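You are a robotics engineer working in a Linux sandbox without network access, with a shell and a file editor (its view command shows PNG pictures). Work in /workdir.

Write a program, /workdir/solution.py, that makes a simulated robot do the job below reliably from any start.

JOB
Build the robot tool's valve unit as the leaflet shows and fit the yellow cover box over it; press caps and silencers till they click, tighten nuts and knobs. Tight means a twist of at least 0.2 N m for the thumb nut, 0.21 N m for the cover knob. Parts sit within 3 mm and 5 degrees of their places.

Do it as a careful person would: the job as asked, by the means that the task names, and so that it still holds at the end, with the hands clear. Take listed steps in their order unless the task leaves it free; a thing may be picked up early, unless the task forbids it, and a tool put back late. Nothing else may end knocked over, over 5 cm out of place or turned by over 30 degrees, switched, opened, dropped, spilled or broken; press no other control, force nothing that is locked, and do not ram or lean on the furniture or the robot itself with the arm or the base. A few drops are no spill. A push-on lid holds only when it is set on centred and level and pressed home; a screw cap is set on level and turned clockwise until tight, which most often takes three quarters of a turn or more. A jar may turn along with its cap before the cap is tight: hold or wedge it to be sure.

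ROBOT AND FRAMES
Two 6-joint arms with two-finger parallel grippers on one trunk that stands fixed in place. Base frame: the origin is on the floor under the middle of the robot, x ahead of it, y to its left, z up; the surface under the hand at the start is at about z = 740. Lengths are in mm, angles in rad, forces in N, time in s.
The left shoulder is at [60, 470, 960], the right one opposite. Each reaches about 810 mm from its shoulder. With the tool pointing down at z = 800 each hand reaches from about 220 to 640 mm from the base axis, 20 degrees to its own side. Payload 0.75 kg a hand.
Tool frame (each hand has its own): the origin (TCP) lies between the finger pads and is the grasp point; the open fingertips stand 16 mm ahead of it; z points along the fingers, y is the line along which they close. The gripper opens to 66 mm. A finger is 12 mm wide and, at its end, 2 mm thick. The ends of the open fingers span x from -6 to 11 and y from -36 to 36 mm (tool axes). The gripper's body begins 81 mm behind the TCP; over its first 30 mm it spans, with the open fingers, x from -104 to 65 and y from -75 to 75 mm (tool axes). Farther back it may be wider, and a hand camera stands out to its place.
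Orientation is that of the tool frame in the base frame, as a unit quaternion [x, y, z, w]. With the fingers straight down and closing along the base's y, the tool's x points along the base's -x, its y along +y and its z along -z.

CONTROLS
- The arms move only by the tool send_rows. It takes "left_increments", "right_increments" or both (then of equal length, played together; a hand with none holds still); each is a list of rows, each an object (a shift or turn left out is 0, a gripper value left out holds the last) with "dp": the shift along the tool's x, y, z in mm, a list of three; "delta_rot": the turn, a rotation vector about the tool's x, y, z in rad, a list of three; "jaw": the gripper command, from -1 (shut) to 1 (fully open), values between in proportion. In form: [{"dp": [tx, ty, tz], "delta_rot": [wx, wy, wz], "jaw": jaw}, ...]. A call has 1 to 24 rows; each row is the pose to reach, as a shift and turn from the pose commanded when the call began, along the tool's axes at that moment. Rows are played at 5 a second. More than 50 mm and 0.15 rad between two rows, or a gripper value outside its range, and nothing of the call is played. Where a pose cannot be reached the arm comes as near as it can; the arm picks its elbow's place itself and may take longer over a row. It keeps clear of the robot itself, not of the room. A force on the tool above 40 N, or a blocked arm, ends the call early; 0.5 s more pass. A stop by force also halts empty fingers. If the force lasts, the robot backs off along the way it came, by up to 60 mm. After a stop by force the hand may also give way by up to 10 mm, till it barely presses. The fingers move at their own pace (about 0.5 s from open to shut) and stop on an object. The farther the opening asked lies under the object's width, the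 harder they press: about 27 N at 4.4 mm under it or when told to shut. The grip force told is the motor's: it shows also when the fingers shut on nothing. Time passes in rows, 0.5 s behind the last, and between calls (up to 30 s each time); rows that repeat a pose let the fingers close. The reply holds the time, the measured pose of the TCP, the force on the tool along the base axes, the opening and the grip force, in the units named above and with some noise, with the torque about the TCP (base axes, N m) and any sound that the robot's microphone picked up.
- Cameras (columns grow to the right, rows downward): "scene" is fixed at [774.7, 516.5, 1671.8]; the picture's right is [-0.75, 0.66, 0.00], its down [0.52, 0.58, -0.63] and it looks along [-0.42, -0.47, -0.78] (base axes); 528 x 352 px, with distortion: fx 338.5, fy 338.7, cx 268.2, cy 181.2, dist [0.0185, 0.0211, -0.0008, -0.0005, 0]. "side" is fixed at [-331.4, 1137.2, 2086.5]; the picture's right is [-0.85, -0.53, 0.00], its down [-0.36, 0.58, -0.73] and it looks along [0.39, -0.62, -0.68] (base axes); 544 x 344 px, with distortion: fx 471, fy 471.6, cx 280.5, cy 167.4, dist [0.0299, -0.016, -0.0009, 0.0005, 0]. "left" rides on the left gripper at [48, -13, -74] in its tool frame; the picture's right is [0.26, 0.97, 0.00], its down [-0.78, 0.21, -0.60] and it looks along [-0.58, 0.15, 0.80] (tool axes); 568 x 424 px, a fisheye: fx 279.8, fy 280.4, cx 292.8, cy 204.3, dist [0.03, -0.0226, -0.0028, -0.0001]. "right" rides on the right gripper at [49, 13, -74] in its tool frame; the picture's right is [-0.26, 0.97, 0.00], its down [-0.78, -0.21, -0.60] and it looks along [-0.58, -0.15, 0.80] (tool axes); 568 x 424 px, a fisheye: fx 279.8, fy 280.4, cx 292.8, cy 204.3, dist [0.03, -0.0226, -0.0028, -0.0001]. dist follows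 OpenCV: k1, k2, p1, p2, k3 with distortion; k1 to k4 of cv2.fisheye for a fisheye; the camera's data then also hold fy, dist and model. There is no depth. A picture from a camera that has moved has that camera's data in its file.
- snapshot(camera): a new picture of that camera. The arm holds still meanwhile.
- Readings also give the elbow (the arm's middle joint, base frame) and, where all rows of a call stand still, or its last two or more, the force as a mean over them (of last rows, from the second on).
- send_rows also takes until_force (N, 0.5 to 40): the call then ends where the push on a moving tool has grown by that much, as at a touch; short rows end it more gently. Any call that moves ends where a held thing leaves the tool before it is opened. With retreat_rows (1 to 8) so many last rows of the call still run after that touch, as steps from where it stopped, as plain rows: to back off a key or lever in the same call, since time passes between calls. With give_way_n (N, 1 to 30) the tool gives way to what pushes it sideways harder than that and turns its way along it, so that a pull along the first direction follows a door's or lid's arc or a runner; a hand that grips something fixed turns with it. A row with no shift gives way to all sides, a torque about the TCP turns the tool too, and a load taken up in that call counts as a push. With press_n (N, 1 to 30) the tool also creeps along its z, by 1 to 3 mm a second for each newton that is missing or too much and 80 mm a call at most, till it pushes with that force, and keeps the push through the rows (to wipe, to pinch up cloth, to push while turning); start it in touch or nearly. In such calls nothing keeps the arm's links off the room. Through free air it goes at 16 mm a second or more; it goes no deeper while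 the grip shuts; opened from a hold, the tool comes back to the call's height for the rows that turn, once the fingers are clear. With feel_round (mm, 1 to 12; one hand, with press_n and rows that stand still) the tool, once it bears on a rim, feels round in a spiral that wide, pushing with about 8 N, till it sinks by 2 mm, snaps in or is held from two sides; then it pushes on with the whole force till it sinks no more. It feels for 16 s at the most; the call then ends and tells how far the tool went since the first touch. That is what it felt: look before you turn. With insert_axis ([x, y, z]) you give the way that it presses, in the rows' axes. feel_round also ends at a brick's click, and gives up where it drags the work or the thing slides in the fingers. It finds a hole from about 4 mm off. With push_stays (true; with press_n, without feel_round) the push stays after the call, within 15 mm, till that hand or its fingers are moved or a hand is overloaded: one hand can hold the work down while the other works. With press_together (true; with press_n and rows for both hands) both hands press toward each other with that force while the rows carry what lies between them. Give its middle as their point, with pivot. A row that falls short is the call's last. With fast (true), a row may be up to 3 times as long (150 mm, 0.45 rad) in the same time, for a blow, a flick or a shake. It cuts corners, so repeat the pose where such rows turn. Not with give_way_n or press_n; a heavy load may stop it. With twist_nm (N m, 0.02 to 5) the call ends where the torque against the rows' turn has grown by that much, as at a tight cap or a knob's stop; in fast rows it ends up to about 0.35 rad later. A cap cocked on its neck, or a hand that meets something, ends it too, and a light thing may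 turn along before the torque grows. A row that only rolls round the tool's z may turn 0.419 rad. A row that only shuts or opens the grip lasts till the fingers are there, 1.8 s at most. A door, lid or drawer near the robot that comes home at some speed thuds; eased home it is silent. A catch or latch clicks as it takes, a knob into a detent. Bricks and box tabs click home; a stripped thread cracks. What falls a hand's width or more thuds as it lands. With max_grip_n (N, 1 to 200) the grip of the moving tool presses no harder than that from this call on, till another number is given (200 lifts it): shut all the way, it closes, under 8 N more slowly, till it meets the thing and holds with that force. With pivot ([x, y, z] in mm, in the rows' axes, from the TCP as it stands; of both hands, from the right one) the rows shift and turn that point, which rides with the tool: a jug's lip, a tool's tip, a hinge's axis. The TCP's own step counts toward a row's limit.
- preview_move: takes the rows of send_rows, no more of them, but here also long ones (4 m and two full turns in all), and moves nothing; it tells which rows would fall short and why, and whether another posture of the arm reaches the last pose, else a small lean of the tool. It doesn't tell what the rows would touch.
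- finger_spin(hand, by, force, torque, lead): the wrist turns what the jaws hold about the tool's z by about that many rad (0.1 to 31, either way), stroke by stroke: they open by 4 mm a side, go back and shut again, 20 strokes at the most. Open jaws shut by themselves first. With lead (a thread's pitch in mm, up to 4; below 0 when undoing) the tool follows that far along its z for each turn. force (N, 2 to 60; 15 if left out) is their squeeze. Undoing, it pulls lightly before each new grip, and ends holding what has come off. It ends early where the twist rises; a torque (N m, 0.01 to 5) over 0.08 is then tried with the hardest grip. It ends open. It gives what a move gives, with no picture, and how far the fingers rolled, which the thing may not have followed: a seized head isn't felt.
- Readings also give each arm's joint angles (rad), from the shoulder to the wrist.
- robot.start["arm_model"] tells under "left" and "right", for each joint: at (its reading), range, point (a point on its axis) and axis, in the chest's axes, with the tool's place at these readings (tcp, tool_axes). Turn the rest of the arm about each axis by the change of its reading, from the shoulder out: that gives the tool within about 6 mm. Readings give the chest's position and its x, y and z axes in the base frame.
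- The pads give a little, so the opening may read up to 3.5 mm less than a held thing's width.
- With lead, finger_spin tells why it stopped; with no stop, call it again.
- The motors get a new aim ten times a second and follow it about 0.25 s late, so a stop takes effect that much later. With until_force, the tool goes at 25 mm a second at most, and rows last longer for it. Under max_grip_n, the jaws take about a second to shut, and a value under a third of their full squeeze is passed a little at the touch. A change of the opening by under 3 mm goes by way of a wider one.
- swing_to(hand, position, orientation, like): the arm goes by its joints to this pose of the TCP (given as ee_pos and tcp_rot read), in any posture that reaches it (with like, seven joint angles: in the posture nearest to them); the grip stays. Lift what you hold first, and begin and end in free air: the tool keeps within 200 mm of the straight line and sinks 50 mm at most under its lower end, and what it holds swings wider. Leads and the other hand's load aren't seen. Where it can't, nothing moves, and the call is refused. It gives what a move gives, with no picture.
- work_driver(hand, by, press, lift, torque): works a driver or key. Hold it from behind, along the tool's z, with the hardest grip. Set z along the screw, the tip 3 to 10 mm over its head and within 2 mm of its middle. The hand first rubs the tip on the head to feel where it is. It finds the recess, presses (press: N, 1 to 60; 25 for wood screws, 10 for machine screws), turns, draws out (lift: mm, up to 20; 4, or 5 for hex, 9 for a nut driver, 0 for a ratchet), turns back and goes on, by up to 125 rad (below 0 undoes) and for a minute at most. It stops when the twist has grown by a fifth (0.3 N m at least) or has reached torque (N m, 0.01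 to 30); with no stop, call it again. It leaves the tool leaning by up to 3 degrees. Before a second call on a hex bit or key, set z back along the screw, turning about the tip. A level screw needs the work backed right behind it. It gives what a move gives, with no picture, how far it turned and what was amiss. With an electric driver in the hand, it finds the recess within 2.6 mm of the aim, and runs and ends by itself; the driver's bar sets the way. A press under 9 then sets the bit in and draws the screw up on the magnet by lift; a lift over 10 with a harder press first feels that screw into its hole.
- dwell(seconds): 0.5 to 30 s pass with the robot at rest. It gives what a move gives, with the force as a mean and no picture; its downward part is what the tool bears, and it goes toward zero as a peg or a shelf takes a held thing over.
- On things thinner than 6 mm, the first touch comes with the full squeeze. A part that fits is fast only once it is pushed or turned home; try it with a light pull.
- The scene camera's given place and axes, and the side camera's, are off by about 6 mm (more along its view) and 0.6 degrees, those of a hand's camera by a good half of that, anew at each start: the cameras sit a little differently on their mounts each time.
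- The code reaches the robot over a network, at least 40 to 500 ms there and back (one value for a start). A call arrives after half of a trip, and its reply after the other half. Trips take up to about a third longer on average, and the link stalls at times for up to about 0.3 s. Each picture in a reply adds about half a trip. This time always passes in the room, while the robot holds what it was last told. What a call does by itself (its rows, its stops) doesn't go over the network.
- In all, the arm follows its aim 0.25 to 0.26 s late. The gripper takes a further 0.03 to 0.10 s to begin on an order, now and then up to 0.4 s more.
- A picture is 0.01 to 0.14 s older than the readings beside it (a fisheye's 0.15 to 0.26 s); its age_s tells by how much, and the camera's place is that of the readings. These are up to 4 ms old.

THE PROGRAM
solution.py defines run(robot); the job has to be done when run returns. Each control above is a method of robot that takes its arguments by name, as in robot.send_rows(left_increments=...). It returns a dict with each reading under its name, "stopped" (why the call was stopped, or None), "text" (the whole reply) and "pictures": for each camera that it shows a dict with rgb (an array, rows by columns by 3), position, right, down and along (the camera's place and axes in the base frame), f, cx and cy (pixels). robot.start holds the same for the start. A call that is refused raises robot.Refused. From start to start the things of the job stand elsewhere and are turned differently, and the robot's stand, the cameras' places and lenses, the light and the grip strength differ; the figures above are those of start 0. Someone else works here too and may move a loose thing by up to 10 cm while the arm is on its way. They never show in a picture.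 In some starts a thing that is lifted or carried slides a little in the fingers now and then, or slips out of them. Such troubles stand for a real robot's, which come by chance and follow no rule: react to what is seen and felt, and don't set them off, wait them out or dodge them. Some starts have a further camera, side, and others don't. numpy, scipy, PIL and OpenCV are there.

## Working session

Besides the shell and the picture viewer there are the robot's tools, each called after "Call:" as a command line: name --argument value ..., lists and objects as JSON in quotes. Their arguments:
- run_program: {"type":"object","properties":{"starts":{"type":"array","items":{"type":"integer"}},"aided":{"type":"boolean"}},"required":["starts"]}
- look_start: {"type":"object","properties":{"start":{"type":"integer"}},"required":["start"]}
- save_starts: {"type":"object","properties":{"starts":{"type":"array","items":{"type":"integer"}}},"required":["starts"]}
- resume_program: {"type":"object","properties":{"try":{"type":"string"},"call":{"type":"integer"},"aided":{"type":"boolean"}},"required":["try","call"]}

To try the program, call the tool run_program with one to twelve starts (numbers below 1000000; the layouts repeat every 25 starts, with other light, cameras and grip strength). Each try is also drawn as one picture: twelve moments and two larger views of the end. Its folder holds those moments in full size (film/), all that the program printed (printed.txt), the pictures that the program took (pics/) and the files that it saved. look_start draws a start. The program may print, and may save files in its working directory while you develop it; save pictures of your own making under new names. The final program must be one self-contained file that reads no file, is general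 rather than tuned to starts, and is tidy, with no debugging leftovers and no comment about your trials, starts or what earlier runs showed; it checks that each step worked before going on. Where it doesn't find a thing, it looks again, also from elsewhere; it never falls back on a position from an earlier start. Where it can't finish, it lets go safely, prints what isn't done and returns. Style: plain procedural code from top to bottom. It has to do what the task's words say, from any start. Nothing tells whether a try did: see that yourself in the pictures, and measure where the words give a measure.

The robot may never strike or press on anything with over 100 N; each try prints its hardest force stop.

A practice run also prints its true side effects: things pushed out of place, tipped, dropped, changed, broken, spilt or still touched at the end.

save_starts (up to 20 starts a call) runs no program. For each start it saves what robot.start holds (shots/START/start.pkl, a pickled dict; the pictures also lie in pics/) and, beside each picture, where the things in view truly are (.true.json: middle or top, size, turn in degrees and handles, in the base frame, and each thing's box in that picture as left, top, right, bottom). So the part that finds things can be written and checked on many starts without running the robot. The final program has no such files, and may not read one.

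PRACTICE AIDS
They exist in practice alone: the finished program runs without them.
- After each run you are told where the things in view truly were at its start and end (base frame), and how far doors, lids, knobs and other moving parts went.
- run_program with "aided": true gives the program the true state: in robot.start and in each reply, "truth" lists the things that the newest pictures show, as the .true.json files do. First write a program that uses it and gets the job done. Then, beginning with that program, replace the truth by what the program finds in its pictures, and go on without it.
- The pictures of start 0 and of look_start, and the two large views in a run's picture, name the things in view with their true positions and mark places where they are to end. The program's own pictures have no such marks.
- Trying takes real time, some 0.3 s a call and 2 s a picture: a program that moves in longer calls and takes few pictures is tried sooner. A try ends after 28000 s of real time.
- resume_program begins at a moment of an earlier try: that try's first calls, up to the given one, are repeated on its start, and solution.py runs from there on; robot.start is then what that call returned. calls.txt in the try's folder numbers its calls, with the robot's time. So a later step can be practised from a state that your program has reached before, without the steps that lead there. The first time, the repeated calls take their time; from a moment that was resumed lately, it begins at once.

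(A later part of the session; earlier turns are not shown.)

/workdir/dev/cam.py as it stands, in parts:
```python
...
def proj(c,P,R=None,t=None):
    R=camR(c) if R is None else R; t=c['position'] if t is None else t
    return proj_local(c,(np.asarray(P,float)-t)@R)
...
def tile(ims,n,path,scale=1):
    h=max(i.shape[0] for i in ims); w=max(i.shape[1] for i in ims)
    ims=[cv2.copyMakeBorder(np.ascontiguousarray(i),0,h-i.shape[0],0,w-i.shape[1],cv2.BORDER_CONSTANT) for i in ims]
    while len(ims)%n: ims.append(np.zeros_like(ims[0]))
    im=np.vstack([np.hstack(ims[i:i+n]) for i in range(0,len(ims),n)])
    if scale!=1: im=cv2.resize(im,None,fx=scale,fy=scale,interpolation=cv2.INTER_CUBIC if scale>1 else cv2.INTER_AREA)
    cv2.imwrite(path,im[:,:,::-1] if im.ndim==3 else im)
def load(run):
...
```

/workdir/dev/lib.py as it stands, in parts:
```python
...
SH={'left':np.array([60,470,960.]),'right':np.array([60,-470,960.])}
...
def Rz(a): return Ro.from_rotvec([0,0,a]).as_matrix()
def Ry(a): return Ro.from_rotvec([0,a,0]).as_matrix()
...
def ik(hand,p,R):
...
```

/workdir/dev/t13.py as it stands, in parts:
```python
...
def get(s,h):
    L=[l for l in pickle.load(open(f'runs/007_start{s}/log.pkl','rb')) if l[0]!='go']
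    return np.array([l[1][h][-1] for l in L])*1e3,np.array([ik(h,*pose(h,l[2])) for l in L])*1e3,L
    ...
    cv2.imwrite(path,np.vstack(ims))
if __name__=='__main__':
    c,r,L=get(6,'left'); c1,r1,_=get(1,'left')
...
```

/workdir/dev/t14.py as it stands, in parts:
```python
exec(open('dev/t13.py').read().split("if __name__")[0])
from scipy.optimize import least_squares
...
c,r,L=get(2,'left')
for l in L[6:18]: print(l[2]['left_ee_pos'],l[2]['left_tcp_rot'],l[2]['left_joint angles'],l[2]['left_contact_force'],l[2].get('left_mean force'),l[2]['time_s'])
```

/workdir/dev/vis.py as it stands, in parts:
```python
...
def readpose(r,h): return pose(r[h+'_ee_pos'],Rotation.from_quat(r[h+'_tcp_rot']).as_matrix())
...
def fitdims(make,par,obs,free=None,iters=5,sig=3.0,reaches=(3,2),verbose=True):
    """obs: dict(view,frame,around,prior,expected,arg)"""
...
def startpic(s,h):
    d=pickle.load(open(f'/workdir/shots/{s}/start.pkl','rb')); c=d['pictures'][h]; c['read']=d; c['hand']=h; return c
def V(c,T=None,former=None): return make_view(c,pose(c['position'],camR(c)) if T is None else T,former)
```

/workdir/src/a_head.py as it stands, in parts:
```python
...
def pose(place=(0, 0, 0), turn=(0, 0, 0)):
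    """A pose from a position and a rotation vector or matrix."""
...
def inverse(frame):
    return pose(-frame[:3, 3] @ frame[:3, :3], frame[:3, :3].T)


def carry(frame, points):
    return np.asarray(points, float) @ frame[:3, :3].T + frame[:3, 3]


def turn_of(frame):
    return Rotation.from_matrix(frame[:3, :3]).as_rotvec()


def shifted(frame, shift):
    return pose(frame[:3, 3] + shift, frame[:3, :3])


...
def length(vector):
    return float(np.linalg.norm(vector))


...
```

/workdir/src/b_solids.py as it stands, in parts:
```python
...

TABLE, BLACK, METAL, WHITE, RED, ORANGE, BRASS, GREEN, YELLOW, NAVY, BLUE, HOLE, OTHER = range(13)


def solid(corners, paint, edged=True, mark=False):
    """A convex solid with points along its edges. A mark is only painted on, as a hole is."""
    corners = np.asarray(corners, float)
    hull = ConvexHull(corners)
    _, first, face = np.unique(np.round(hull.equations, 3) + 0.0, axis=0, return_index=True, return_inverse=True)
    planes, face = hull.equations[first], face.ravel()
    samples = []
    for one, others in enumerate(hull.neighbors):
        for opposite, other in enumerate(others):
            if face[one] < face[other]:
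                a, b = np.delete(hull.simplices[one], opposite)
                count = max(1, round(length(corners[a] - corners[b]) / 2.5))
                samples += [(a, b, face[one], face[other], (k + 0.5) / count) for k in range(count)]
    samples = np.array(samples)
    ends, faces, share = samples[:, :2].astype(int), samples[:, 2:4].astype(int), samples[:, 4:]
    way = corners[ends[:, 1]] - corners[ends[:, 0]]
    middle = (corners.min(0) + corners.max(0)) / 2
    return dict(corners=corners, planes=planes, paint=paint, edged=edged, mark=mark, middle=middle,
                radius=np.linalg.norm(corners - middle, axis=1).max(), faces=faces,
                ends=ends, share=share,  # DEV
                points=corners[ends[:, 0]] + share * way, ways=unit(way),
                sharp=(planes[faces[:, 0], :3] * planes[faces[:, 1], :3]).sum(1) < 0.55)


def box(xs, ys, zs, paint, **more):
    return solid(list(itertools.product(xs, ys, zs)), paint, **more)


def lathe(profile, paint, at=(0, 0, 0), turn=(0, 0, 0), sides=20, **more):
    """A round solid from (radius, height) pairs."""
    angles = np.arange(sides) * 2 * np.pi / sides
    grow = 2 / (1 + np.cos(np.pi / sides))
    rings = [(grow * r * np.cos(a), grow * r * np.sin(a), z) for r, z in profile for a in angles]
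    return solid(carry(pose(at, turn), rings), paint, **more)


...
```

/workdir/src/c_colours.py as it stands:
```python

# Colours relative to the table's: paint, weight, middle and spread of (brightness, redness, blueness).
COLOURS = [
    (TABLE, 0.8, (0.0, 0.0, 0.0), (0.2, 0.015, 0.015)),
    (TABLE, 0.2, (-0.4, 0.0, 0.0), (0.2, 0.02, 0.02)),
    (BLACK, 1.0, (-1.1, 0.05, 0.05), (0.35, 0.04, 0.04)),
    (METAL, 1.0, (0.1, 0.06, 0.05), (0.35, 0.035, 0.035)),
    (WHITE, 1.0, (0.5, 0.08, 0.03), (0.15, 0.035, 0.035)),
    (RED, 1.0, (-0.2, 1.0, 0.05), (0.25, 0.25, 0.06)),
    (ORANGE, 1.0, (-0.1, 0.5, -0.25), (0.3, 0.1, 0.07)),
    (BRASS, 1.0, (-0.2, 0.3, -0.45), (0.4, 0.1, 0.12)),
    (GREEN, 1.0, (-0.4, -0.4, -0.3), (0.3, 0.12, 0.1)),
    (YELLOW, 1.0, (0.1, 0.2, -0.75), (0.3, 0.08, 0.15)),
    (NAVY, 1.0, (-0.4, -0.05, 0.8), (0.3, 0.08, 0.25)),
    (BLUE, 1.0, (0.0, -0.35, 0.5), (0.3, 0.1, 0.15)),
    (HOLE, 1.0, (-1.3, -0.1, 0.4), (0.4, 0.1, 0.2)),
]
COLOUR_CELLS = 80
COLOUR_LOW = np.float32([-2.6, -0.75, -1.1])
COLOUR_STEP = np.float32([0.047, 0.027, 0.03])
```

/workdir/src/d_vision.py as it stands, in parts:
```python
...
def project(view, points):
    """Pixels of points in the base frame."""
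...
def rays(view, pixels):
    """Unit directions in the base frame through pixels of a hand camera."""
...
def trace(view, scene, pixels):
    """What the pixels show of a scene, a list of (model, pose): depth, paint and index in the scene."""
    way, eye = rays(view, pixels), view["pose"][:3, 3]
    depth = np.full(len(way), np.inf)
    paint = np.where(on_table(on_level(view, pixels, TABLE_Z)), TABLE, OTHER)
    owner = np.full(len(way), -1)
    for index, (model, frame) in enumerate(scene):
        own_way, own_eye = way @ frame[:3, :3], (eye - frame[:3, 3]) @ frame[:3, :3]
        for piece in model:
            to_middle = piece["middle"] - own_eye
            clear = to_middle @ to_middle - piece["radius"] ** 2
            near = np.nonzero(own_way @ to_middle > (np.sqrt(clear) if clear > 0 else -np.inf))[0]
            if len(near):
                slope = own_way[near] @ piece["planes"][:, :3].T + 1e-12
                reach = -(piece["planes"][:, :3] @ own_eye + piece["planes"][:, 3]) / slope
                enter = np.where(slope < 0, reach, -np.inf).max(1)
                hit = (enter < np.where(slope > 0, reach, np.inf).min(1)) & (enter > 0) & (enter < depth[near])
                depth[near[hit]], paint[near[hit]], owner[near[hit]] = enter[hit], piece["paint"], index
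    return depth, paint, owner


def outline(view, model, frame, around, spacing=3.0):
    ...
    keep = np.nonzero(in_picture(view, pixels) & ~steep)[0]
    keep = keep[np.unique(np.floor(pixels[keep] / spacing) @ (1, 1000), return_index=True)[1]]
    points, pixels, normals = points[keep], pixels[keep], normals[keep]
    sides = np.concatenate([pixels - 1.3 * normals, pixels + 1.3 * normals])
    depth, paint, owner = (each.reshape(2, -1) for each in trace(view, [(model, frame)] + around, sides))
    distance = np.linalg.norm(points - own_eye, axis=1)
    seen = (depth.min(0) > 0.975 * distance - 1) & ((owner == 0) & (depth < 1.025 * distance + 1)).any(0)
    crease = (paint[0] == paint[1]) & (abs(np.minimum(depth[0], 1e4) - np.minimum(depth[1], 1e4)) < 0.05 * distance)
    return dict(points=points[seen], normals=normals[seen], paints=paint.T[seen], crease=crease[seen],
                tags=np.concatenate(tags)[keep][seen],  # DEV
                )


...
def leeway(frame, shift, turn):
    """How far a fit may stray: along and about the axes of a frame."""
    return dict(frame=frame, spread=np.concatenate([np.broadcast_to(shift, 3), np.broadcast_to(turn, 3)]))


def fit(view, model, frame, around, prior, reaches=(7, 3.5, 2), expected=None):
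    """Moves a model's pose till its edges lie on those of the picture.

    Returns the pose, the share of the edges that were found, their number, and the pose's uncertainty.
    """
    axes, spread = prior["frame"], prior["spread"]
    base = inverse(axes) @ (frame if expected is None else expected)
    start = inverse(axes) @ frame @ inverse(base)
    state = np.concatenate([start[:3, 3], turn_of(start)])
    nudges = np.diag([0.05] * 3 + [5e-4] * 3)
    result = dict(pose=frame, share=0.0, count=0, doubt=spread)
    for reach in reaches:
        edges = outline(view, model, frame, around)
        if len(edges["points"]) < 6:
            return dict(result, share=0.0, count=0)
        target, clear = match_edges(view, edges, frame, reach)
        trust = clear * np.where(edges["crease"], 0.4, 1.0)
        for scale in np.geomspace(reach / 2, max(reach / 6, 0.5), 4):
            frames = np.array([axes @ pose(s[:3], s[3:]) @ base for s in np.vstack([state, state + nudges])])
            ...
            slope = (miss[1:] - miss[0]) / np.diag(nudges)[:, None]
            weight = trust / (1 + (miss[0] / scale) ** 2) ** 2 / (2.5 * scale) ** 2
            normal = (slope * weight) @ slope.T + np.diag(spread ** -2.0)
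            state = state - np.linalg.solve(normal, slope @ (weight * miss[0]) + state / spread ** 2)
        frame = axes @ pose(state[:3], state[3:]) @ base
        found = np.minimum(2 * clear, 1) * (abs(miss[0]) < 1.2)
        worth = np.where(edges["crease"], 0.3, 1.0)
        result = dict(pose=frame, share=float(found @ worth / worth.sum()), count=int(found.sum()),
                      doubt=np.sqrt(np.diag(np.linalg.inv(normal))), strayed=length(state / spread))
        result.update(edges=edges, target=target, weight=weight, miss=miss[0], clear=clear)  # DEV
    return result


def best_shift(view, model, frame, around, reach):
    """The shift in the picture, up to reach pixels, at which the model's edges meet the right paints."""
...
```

```bash
cd /workdir; cat > dev/t15.py <<'E'
exec(open('dev/t13.py').read().split("if __name__")[0])
np.set_printoptions(precision=2)
def axes_of(hand,p,R):
    q=ik(hand,p,R); S=SH[hand]; Z=np.array([0,0,1.])
    R1=Rz(q[0]); R2=R1@Ry(q[1]); E=S+R2@np.array([60,0,300.]); R3=R2@Ry(q[2]); W=E+R3@np.array([0,0,300.]); R4=R3@Rz(q[3])
    return q,np.array([Z,R1[:,1],R1[:,1],R3[:,2],R4[:,1],R[:,2]]),np.array([S,S,E,W,W,W])
def tau(h,r):
    p,R=pose(h,r); q,ax,pt=axes_of(h,p,R); F=np.array(r.get(h+'_mean force') or r[h+'_contact_force']); M=np.array(r[h+'_wrist_torque'])
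    return q,np.array([(np.cross((p-pt[j])/1e3,F)+M)@ax[j] for j in range(6)])
def rep(name,e,t):
    o=[]
    for j in range(6):
        k=np.polyfit(t[:,j],e[:,j],1); o.append(np.r_[k,(np.polyval(k,t[:,j])-e[:,j]).std(),e[:,j].std()].round(1))
    print(name,*o)
for s in(6,1,2):
  for h in('left','right'):
    c,r,L=get(s,h); t=np.array([tau(h,l[2])[1] for l in L]); rep((s,h),c-r,t)
for s in(3,7,13,17):
  L=pickle.load(open(f'runs/006_start{s}/log.pkl','rb'))
  for h in('left','right'):
    G=[l for l in L if l[0]=='go' and l[1]==h]
    rep((s,h),np.array([ik(h,*l[2])-tau(h,l[3])[0] for l in G])*1e3,np.array([tau(h,l[3])[1] for l in G]))
E
python dev/t15.py
```

```text
No module named 'matplotlib'
(6, 'left') [ 2.3 -2.3  2.9  3. ] [ 14.2 -11.7   8.6  12.1] [-2.   1.8  3.2  8. ] [-7.5  4.   2.6  3.2] [ 1.6 -2.   3.9  5.4] [-65.6  -3.4   3.7   4.3]
(6, 'right') [3.8 2.9 3.3 3.4] [17.4 -7.3  6.8  9.6] [-2.3 -4.8  3.1  7.8] [-10.9  -8.9   2.8   4.3] [2.4 3.9 3.6 5.4] [-66.9   4.4   3.7   4.3]
(1, 'left') [-2.2  0.1  1.9  2. ] [-4.2 -8.5  7.5  9.3] [-2.   2.6  4.3  6.3] [-13.5  -7.4   3.1   3.7] [-0.6 -5.   3.6  3.7] [-16.9   3.4   3.4   3.5]
(1, 'right') [-5.   6.8  2.8  2.9] [-6.1  6.8  6.2  7.7] [ -1.9 -10.1   2.8   4.5] [-13.7 -11.1   3.1   3.6] [-0.8  4.1  3.5  3.6] [-33.3   7.2   3.8   4. ]
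(2, 'left') [-10.5  -0.6   2.1   3. ] [-3.8 -4.6 11.3 11.9] [-2.3  0.5  2.9  7.3] [-19.7   3.3   3.2   3.6] [ 0.  -3.5  3.1  3.1] [19.1 -0.2  4.4  4.4]
(2, 'right') [-11.5   4.5   2.5   2.9] [-4.3  3.3  7.9  8.8] [-2.5 -3.9  3.4  6.4] [-21.8  -8.4   2.6   3.6] [0.7 2.2 3.3 3.4] [-29.1   7.2   3.8   3.9]
(3, 'left') [-3.5  1.   4.1  4.2] [  2.1 -16.6  21.6  21.7] [ 3.1 21.  39.8 41.2] [-12.   -2.4   5.5   5.8] [ -3.4 -14.2  17.6  19.7] [110.3   2.1   5.9   6.8]
(3, 'right') [1.1 3.9 5.  5. ] [ 4.9 -4.4  7.5  8.5] [-1.4 -2.1 10.6 11.7] [ 3.1 -9.8  6.2  6.3] [0.2 0.6 5.1 5.1] [-72.    7.8   6.1   6.5]
(7, 'left') [0.5 1.7 3.6 3.6] [ 3.4 -8.9  9.7 10.2] [-2.3 -7.2 10.  12.7] [-12.3 -15.6   5.1   5.8] [0.1 2.5 6.2 6.2] [-58.1   3.3   5.1   5.5]
(7, 'right') [-2.1  0.8  4.4  4.5] [  9.9 -10.4   7.7  10.1] [-2.3  1.1  7.4 10.5] [ 9.2 -1.3  5.6  5.9] [ 1.  -2.7  5.7  6.1] [-121.9    1.4    5.2    6.5]
(13, 'left') [ 1.7 -0.5  4.9  5. ] [ 12.7 -18.4   6.7  10.8] [-0.7  0.7  7.5  7.9] [3.2 1.4 3.8 3.9] [-1.2  0.3  5.7  6.5] [53.1  0.3  3.6  3.8]
(13, 'right') [0.3 2.  4.8 4.8] [ 4.   0.7 15.  15.9] [-2.4 -7.4 19.8 21.9] [10.3 -4.9  7.1  7.3] [ 0.9  3.3 11.2 11.4] [90.7  0.9  6.6  7.4]
(17, 'left') [ 3.9 -2.7  4.3  4.5] [ 2.9 -7.3 10.  10.4] [-2.1  1.3  6.8 10.3] [15.1 -0.5  6.4  6.8] [ 0.7 -1.5  3.3  3.7] [-30.7   0.3   6.6   6.7]
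(17, 'right') [2.1 0.2 2.6 2.8] [ 5.5 -5.1  8.1  9. ] [-1.3 -0.8  9.7 10.6] [-0.6 -6.3  4.1  4.1] [0.1 1.  7.2 7.2] [-41.2   1.3   7.2   7.3]
```

```bash
cd /workdir; cat > dev/t8.py <<'E'
import sys; sys.path.insert(0,'/workdir/dev')
from cam import *
L=load('005_start0')
print(L[0]['truth'].keys() if isinstance(L[0]['truth'],dict) else L[0]['truth'][0])
T=[(367,374,774)]*5+[(312,346,759)]*2+[(342,482,752)]*2+[(283,192,756)]*3+[(366,122,746)]*2+[(569,144,758)]*2
ims=[]
for i,p in list(enumerate(T))+[(23,(510,-334,749)),(24,(510,-334,749)),(25,(426,-303,747)),(26,(426,-303,747))]:
    u=proj(L[i],p).astype(int); r=65 if not 9<=i<=11 else 150
    im=cv2.copyMakeBorder(L[i]['rgb'],200,200,200,200,0)[u[1]+200-r:u[1]+200+r,u[0]+200-r:u[0]+200+r]
    ims.append(cv2.resize(im,(360,360),interpolation=cv2.INTER_CUBIC))
tile(ims,5,'tmp/a.png',1)
E
python dev/t8.py
```

```text
Traceback (most recent call last):
  File "/workdir/dev/t8.py", line 4, in <module>
    print(L[0]['truth'].keys() if isinstance(L[0]['truth'],dict) else L[0]['truth'][0])
                                                                      ~~~~~~~~~~~~~^^^
TypeError: 'NoneType' object is not subscriptable
```

View /workdir/tmp/a.png

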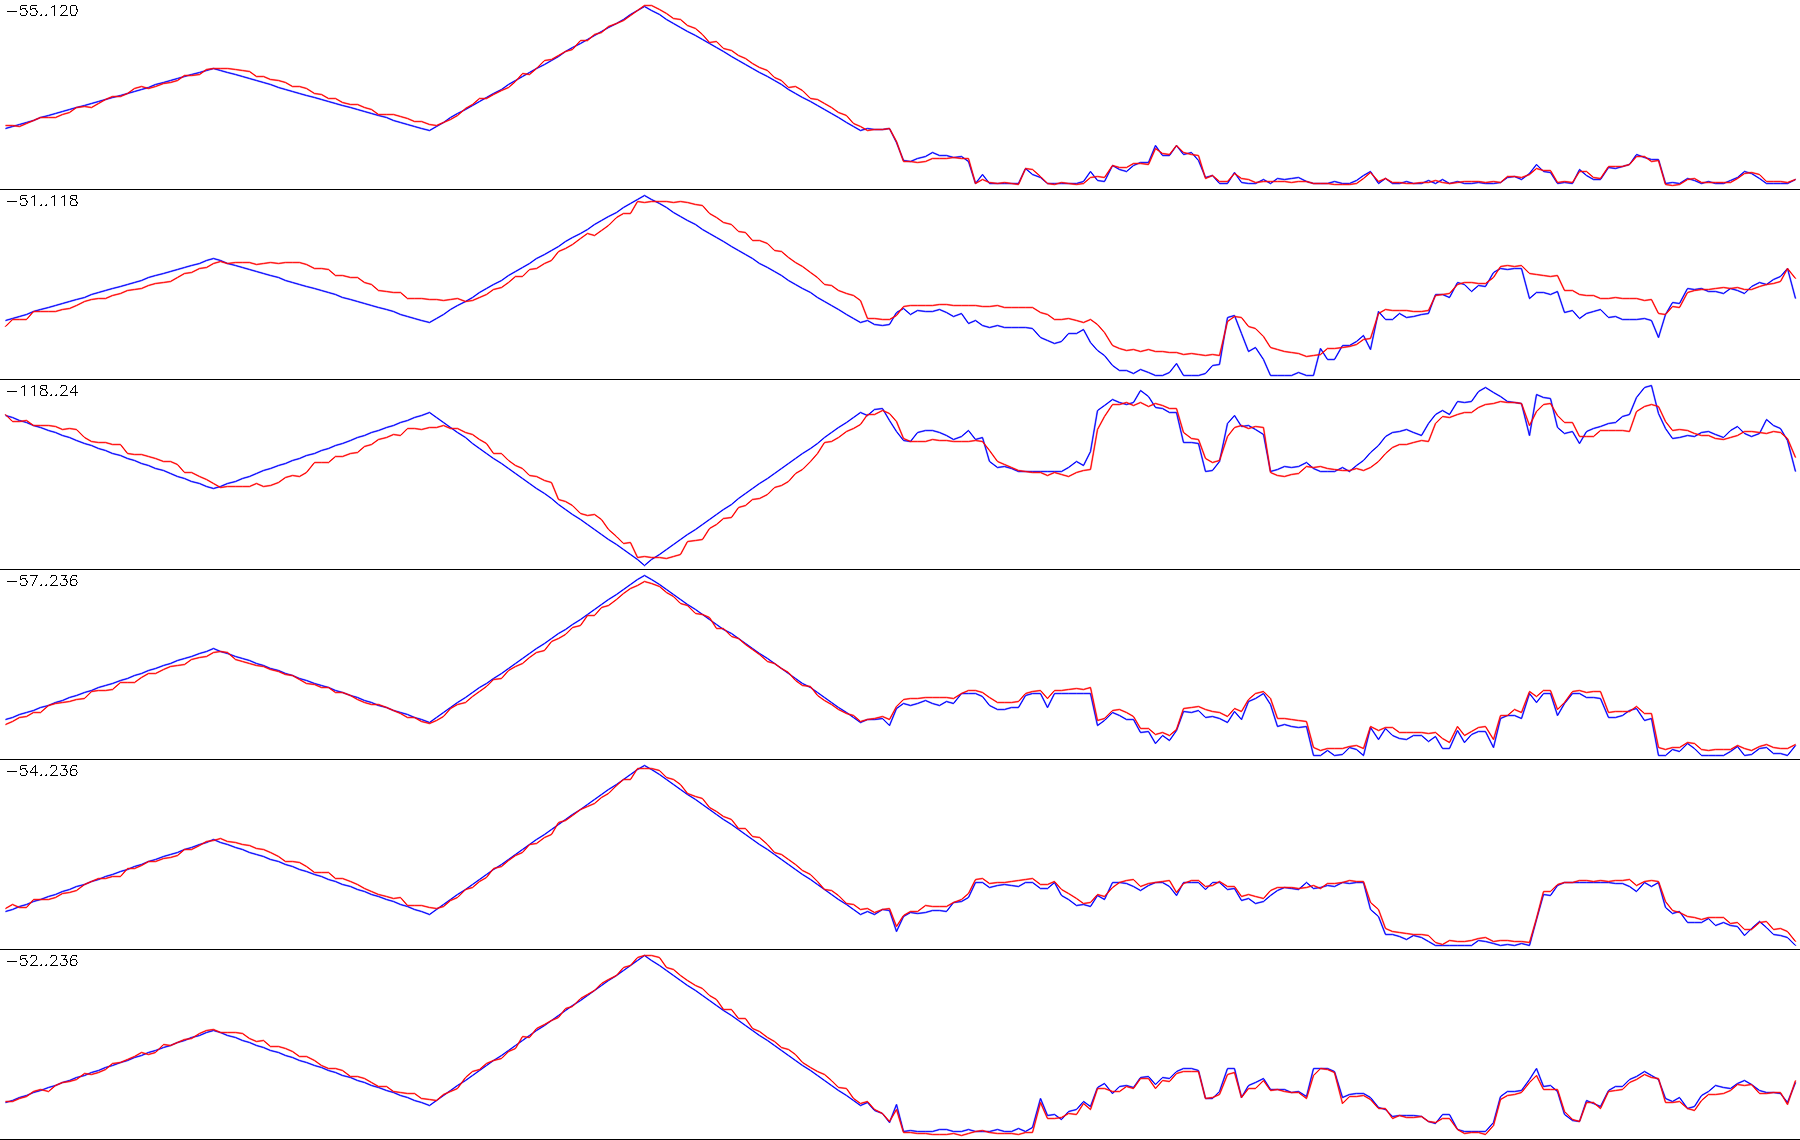

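```bash
cd /workdir; sed -i '/^print(L/d' dev/t8.py; python dev/t8.py && python - <<'E'
import json
d=json.load(open('/workdir/shots/3/pics/000_scene.true.json'))
d=d if isinstance(d,list) else list(d.values())[0] if isinstance(list(d.values())[0],list) else d
for t in d[:3]: print(t)
E
```

```text
Traceback (most recent call last):
  File "<stdin>", line 4, in <module>
KeyError: slice(None, 3, None)
```

View /workdir/tmp/a.png

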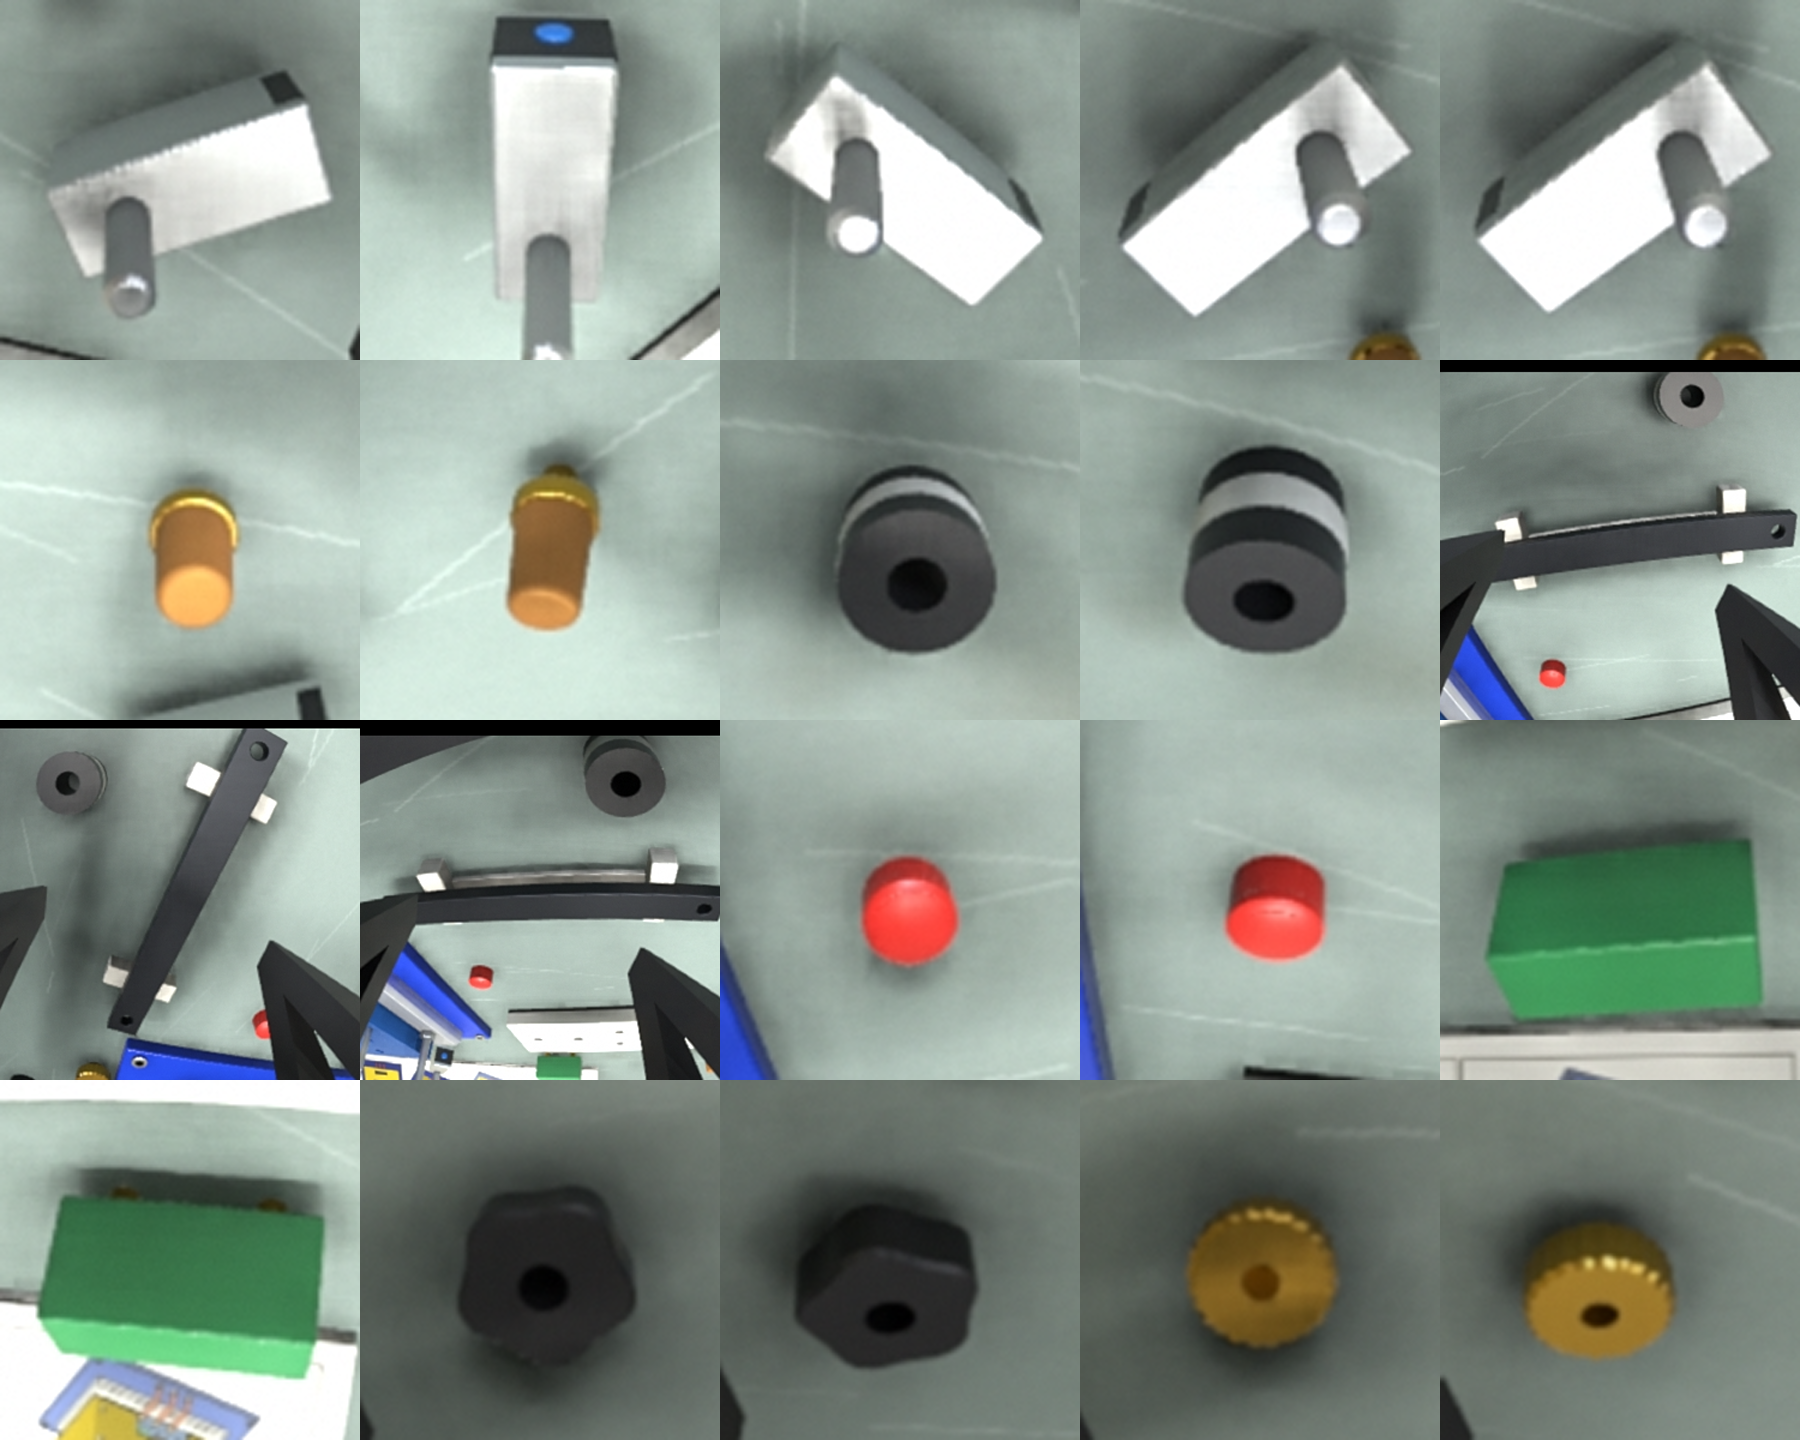

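```bash
cd /workdir; python - <<'E'
import json,pickle
d=json.load(open('/workdir/shots/3/pics/000_scene.true.json')); print(str(d)[:900])
L=pickle.load(open('runs/006_start3/log.pkl','rb')); print(str([l for l in L if l[0]=='snap'][0][2]['truth'])[:700])
E
```

```text
{'time_s': 0.0, 'things': [{'name': 'air valve', 'centre': [433.0, 296.0, 760.0], 'size': [22.0, 54.0, 68.0], 'yaw': -169.0, 'tilt': 68, 'foot_top_z': [737.0, 783.0], 'box': [314, 148, 336, 167]}, {'name': 'solenoid coil', 'centre': [758.0, 259.0, 752.0], 'size': [26.0, 26.0, 24.0], 'yaw': 19.0, 'tilt': 0, 'foot_top_z': [740.0, 764.0], 'box': [418, 202, 430, 214]}, {'name': 'air valve', 'centre': [619.0, 220.0, 751.0], 'size': [22.0, 54.0, 68.0], 'yaw': -69.0, 'tilt': 90, 'foot_top_z': [740.0, 762.0], 'box': [359, 187, 381, 208]}, {'name': 'solenoid coil', 'centre': [406.0, 268.0, 752.0], 'size': [26.0, 26.0, 24.0], 'yaw': 13.0, 'tilt': 0, 'foot_top_z': [740.0, 764.0], 'box': [309, 154, 318, 166]}, {'name': 'air valve', 'centre': [301.0, 433.0, 774.0], 'size': [22.0, 54.0, 68.0], 'yaw': 130.0, 'tilt': 0, 'foot_top_z': [740.0, 808.0], 'box': [299, 106, 317, 123]}, {'name': 'solenoid coil'
[{'name': 'air valve', 'centre': [433.0, 296.0, 760.0], 'size': [22.0, 54.0, 68.0], 'yaw': -169.0, 'tilt': 68, 'foot_top_z': [737.0, 783.0]}, {'name': 'solenoid coil', 'centre': [758.0, 259.0, 752.0], 'size': [26.0, 26.0, 24.0], 'yaw': 19.0, 'tilt': 0, 'foot_top_z': [740.0, 764.0]}, {'name': 'air valve', 'centre': [619.0, 220.0, 751.0], 'size': [22.0, 54.0, 68.0], 'yaw': -69.0, 'tilt': 90, 'foot_top_z': [740.0, 762.0]}, {'name': 'solenoid coil', 'centre': [406.0, 268.0, 752.0], 'size': [26.0, 26.0, 24.0], 'yaw': 13.0, 'tilt': 0, 'foot_top_z': [740.0, 764.0]}, {'name': 'air valve', 'centre': [301.0, 433.0, 774.0], 'size':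 [22.0, 54.0, 68.0], 'yaw': 130.0, 'tilt': 0, 'foot_top_z': [740.0, 808.
```

```bash
cd /workdir; python - <<'E'
import re
s=open('src/b_solids.py').read()
s=s.replace("TABLE, BLACK, METAL, WHITE, RED, ORANGE, BRASS, GREEN, YELLOW, NAVY, BLUE, HOLE, OTHER = range(13)",
"TABLE, BLACK, METAL, MIRROR, WHITE, RED, ORANGE, BRASS, GREEN, YELLOW, NAVY, BLUE, HOLE, OTHER = range(14)")
s=s.replace("def solid(corners, paint, edged=True, mark=False):","def solid(corners, paint, edged=True, creased=True, mark=False):")
s=s.replace("sharp=(planes[faces[:, 0], :3] * planes[faces[:, 1], :3]).sum(1) < 0.55)","sharp=creased & ((planes[faces[:, 0], :3] * planes[faces[:, 1], :3]).sum(1) < 0.55))")
open('src/b_solids.py','w').write(s)
s=open('src/c_colours.py').read()
s=s.replace("    (WHITE,","    (MIRROR, 1.0, (-0.3, 0.02, 0.02), (0.35, 0.035, 0.035)),\n    (WHITE,")
open('src/c_colours.py','w').write(s)
s=open('src/d_vision.py').read()
s=s.replace("""                enter = np.where(slope < 0, reach, -np.inf).max(1)
                hit = (enter < np.where(slope > 0, reach, np.inf).min(1)) & (enter > 0) & (enter < depth[near])
                depth[near[hit]], paint[near[hit]], owner[near[hit]] = enter[hit], piece["paint"], index
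""","""                entries = np.where(slope < 0, reach, -np.inf)
                enter = entries.max(1)
                hit = (enter < np.where(slope > 0, reach, np.inf).min(1)) & (enter > 0) & (enter < depth[near])
                depth[near[hit]], paint[near[hit]], owner[near[hit]] = enter[hit], piece["paint"], index
                if piece["paint"] == METAL:
                    upright = piece["planes"][entries[hit].argmax(1), :3] @ frame[2, :3] < 0.6
                    paint[near[hit][upright]] = MIRROR
""")
s=s.replace("""    return dict(points=points[seen], normals""","""    seen &= ~crease | (paint[0] != BLACK)
    return dict(points=points[seen], normals""")
s=s.replace("count=0, doubt=spread)","count=0, doubt=np.diag(spread ** 2))").replace("doubt=np.sqrt(np.diag(np.linalg.inv(normal)))","doubt=np.linalg.inv(normal)")
open('src/d_vision.py','w').write(s)
E
cat > dev/t7.py <<'E'
exec(open('/workdir/dev/vis.py').read())
def make(p,w):
    out=[]
    for s in(1,-1):
        pts=[(p['a0'],0,16),(p['a1'],0,16),(p['a0'],p['t0'],16),(p['a1'],p['t0'],16),
             (p['b1'],p['yk'],-42),(p['b1'],p['tk'],-42),(p['c0'],p['yc'],-57),(p['c0'],p['tc'],-57)]
        out.append(solid([(x,s*(y+w/2+p['y0']),z) for x,y,z in pts],BLACK,creased=False))
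        out.append(lathe([(11.5,s*(w/2+4)),(11.5,s*(w/2+25))],BLACK,(20,0,-53),(-np.pi/2,0,0),sides=10,edged=False))
        out.append(box((-25,26),(s*(w/2+4),s*(w/2+27)),(-85,-55),BLACK,edged=False))
    return out
par=dict(a0=-2.1,a1=7.9,t0=1.8,b1=20.7,yk=4.1,tk=23.3,c0=-22.5,yc=5.1,tc=24,y0=.3)
obs=[]
cs=[startpic(s,h) for s in range(25) for h in('left','right')]
for r in('3','7','13','17'): L=load('006_start'+r); cs+=[L[3],L[4],L[5],L[16]]
for c in cs:
    v=V(c); T=readpose(c['read'],c['hand']); w=c['read'][c['hand']+'_width']; w=66 if w>60 else 42.9 if w>30 else 19.8
    m=make(par,w); pr=leeway(pose(v['pose'][:3,3],T[:3,:3]),2.5,.35*DEG)
    best=None
    for dz in(-3,0,3):
      for dx in(-3,0,3):
        T1=T@pose((dx,0,dz))
        sh,sc=best_shift(v,m,T1,[],24)
        p=carry(T1,[0,0,-15]); d=length(p-v['pose'][:3,3])
        T2=shifted(T1,(rays(v,project(v,p)+sh)-rays(v,project(v,p)))*d)
        r=fit(v,m,T2,[],pr,(9,5,3,2),T)
        if best is None or r['share']>best['share']: best=r
        if best['share']>.75: break
      if best['share']>.75: break
    obs.append(dict(view=v,frame=best['pose'],expected=T,prior=pr,arg=w,c=c))
import functools
_f=fit; fit=lambda v,m,f,a,p,r,e: _f(v,m,f,a,p,(3,2),e)
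par=fitdims(make,par,obs,iters=6)
E_=[]
for o in obs:
    E=inverse(inverse(o['expected'])@o['view']['pose'])@inverse(o['frame'])@o['view']['pose']; E_.append(np.r_[turn_of(E)/DEG,E[:3,3],o['r']['share'],o['r']['count']])
E_=np.array(E_); print(np.sort(E_[:,6])[:12]); print(E_[50:]); print(E_[:50:2].mean(0),E_[:50:2].std(0),E_[1:50:2].mean(0),E_[1:50:2].std(0),sep='\n')
E
time python dev/t7.py
```

```text
0 65 rms 0.19 share 0.68 step 1.56
1 65 rms 0.19 share 0.70 step 1.23
2 65 rms 0.19 share 0.74 step 1.50
3 65 rms 0.17 share 0.78 step 0.73
4 65 rms 0.16 share 0.78 step 0.32
5 65 rms 0.15 share 0.78 step 0.13
{'a0': -1.77, 'a1': 8.16, 't0': 1.75, 'b1': 19.93, 'yk': 4.1, 'tk': 26.65, 'c0': -27.44, 'yc': 6.97, 'tc': 24.0, 'y0': 0.32}
sd {'a0': 0.35, 'a1': 0.34, 't0': 0.18, 'b1': 0.36, 'yk': 3.0, 'tk': 0.56, 'c0': 0.43, 'yc': 0.15, 'tc': 3.0, 'y0': 0.09}
[0.27 0.34 0.45 0.5  0.51 0.53 0.55 0.61 0.61 0.62 0.64 0.64]
[[ -0.03  -0.02  -0.08   2.15   2.14   0.41   0.81  88.  ]
 [  0.01  -0.01  -0.15   1.94   2.01   0.19   0.9   94.  ]
 [ -0.04   0.07  -0.08   1.86   1.74   0.76   0.93  67.  ]
 [ -0.21   0.01   0.19  -0.38   0.37  -3.01   0.82  89.  ]
 [  0.15   0.13  -0.28  -1.64  -6.07   1.99   0.93 106.  ]
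 [  0.24   0.06  -0.23  -1.4   -6.06   1.86   0.95  95.  ]
 [  0.26  -0.02  -0.07  -1.31  -5.9    0.97   0.98  77.  ]
 [ -0.11  -0.11   0.01   2.29  -2.43  -4.03   0.78  86.  ]
 [  0.09   0.05   0.03  -0.54   0.6    0.05   0.9   98.  ]
 [  0.15   0.06   0.02  -0.64   0.69  -0.08   0.88  94.  ]
 [  0.11   0.09   0.16  -0.56   0.53   0.08   0.82  60.  ]
 [  0.06   0.13   0.16  -0.77  -0.18  -2.62   0.88  96.  ]
 [  0.06   0.02  -0.27   2.28  -2.45  -3.27   0.81  90.  ]
 [  0.14   0.05  -0.25   2.37  -2.37  -3.1    0.85  92.  ]
 [  0.11   0.03  -0.07   2.47  -2.82  -1.25   0.93  71.  ]
 [ -0.04   0.13  -0.01   1.65   0.39  -3.13   0.8   87.  ]]
[-0.01  0.02 -0.01  0.23  0.29  0.63  0.84 91.84]
[ 0.09  0.1   0.15  1.61  2.39  2.16  0.1  10.95]
[-0.02  0.02  0.04 -0.16  0.63  0.01  0.66 72.12]
[ 0.1   0.1   0.14  1.87  2.27  2.37  0.16 16.96]
real	0m27.053s
user	0m25.707s
sys	0m1.200s
```

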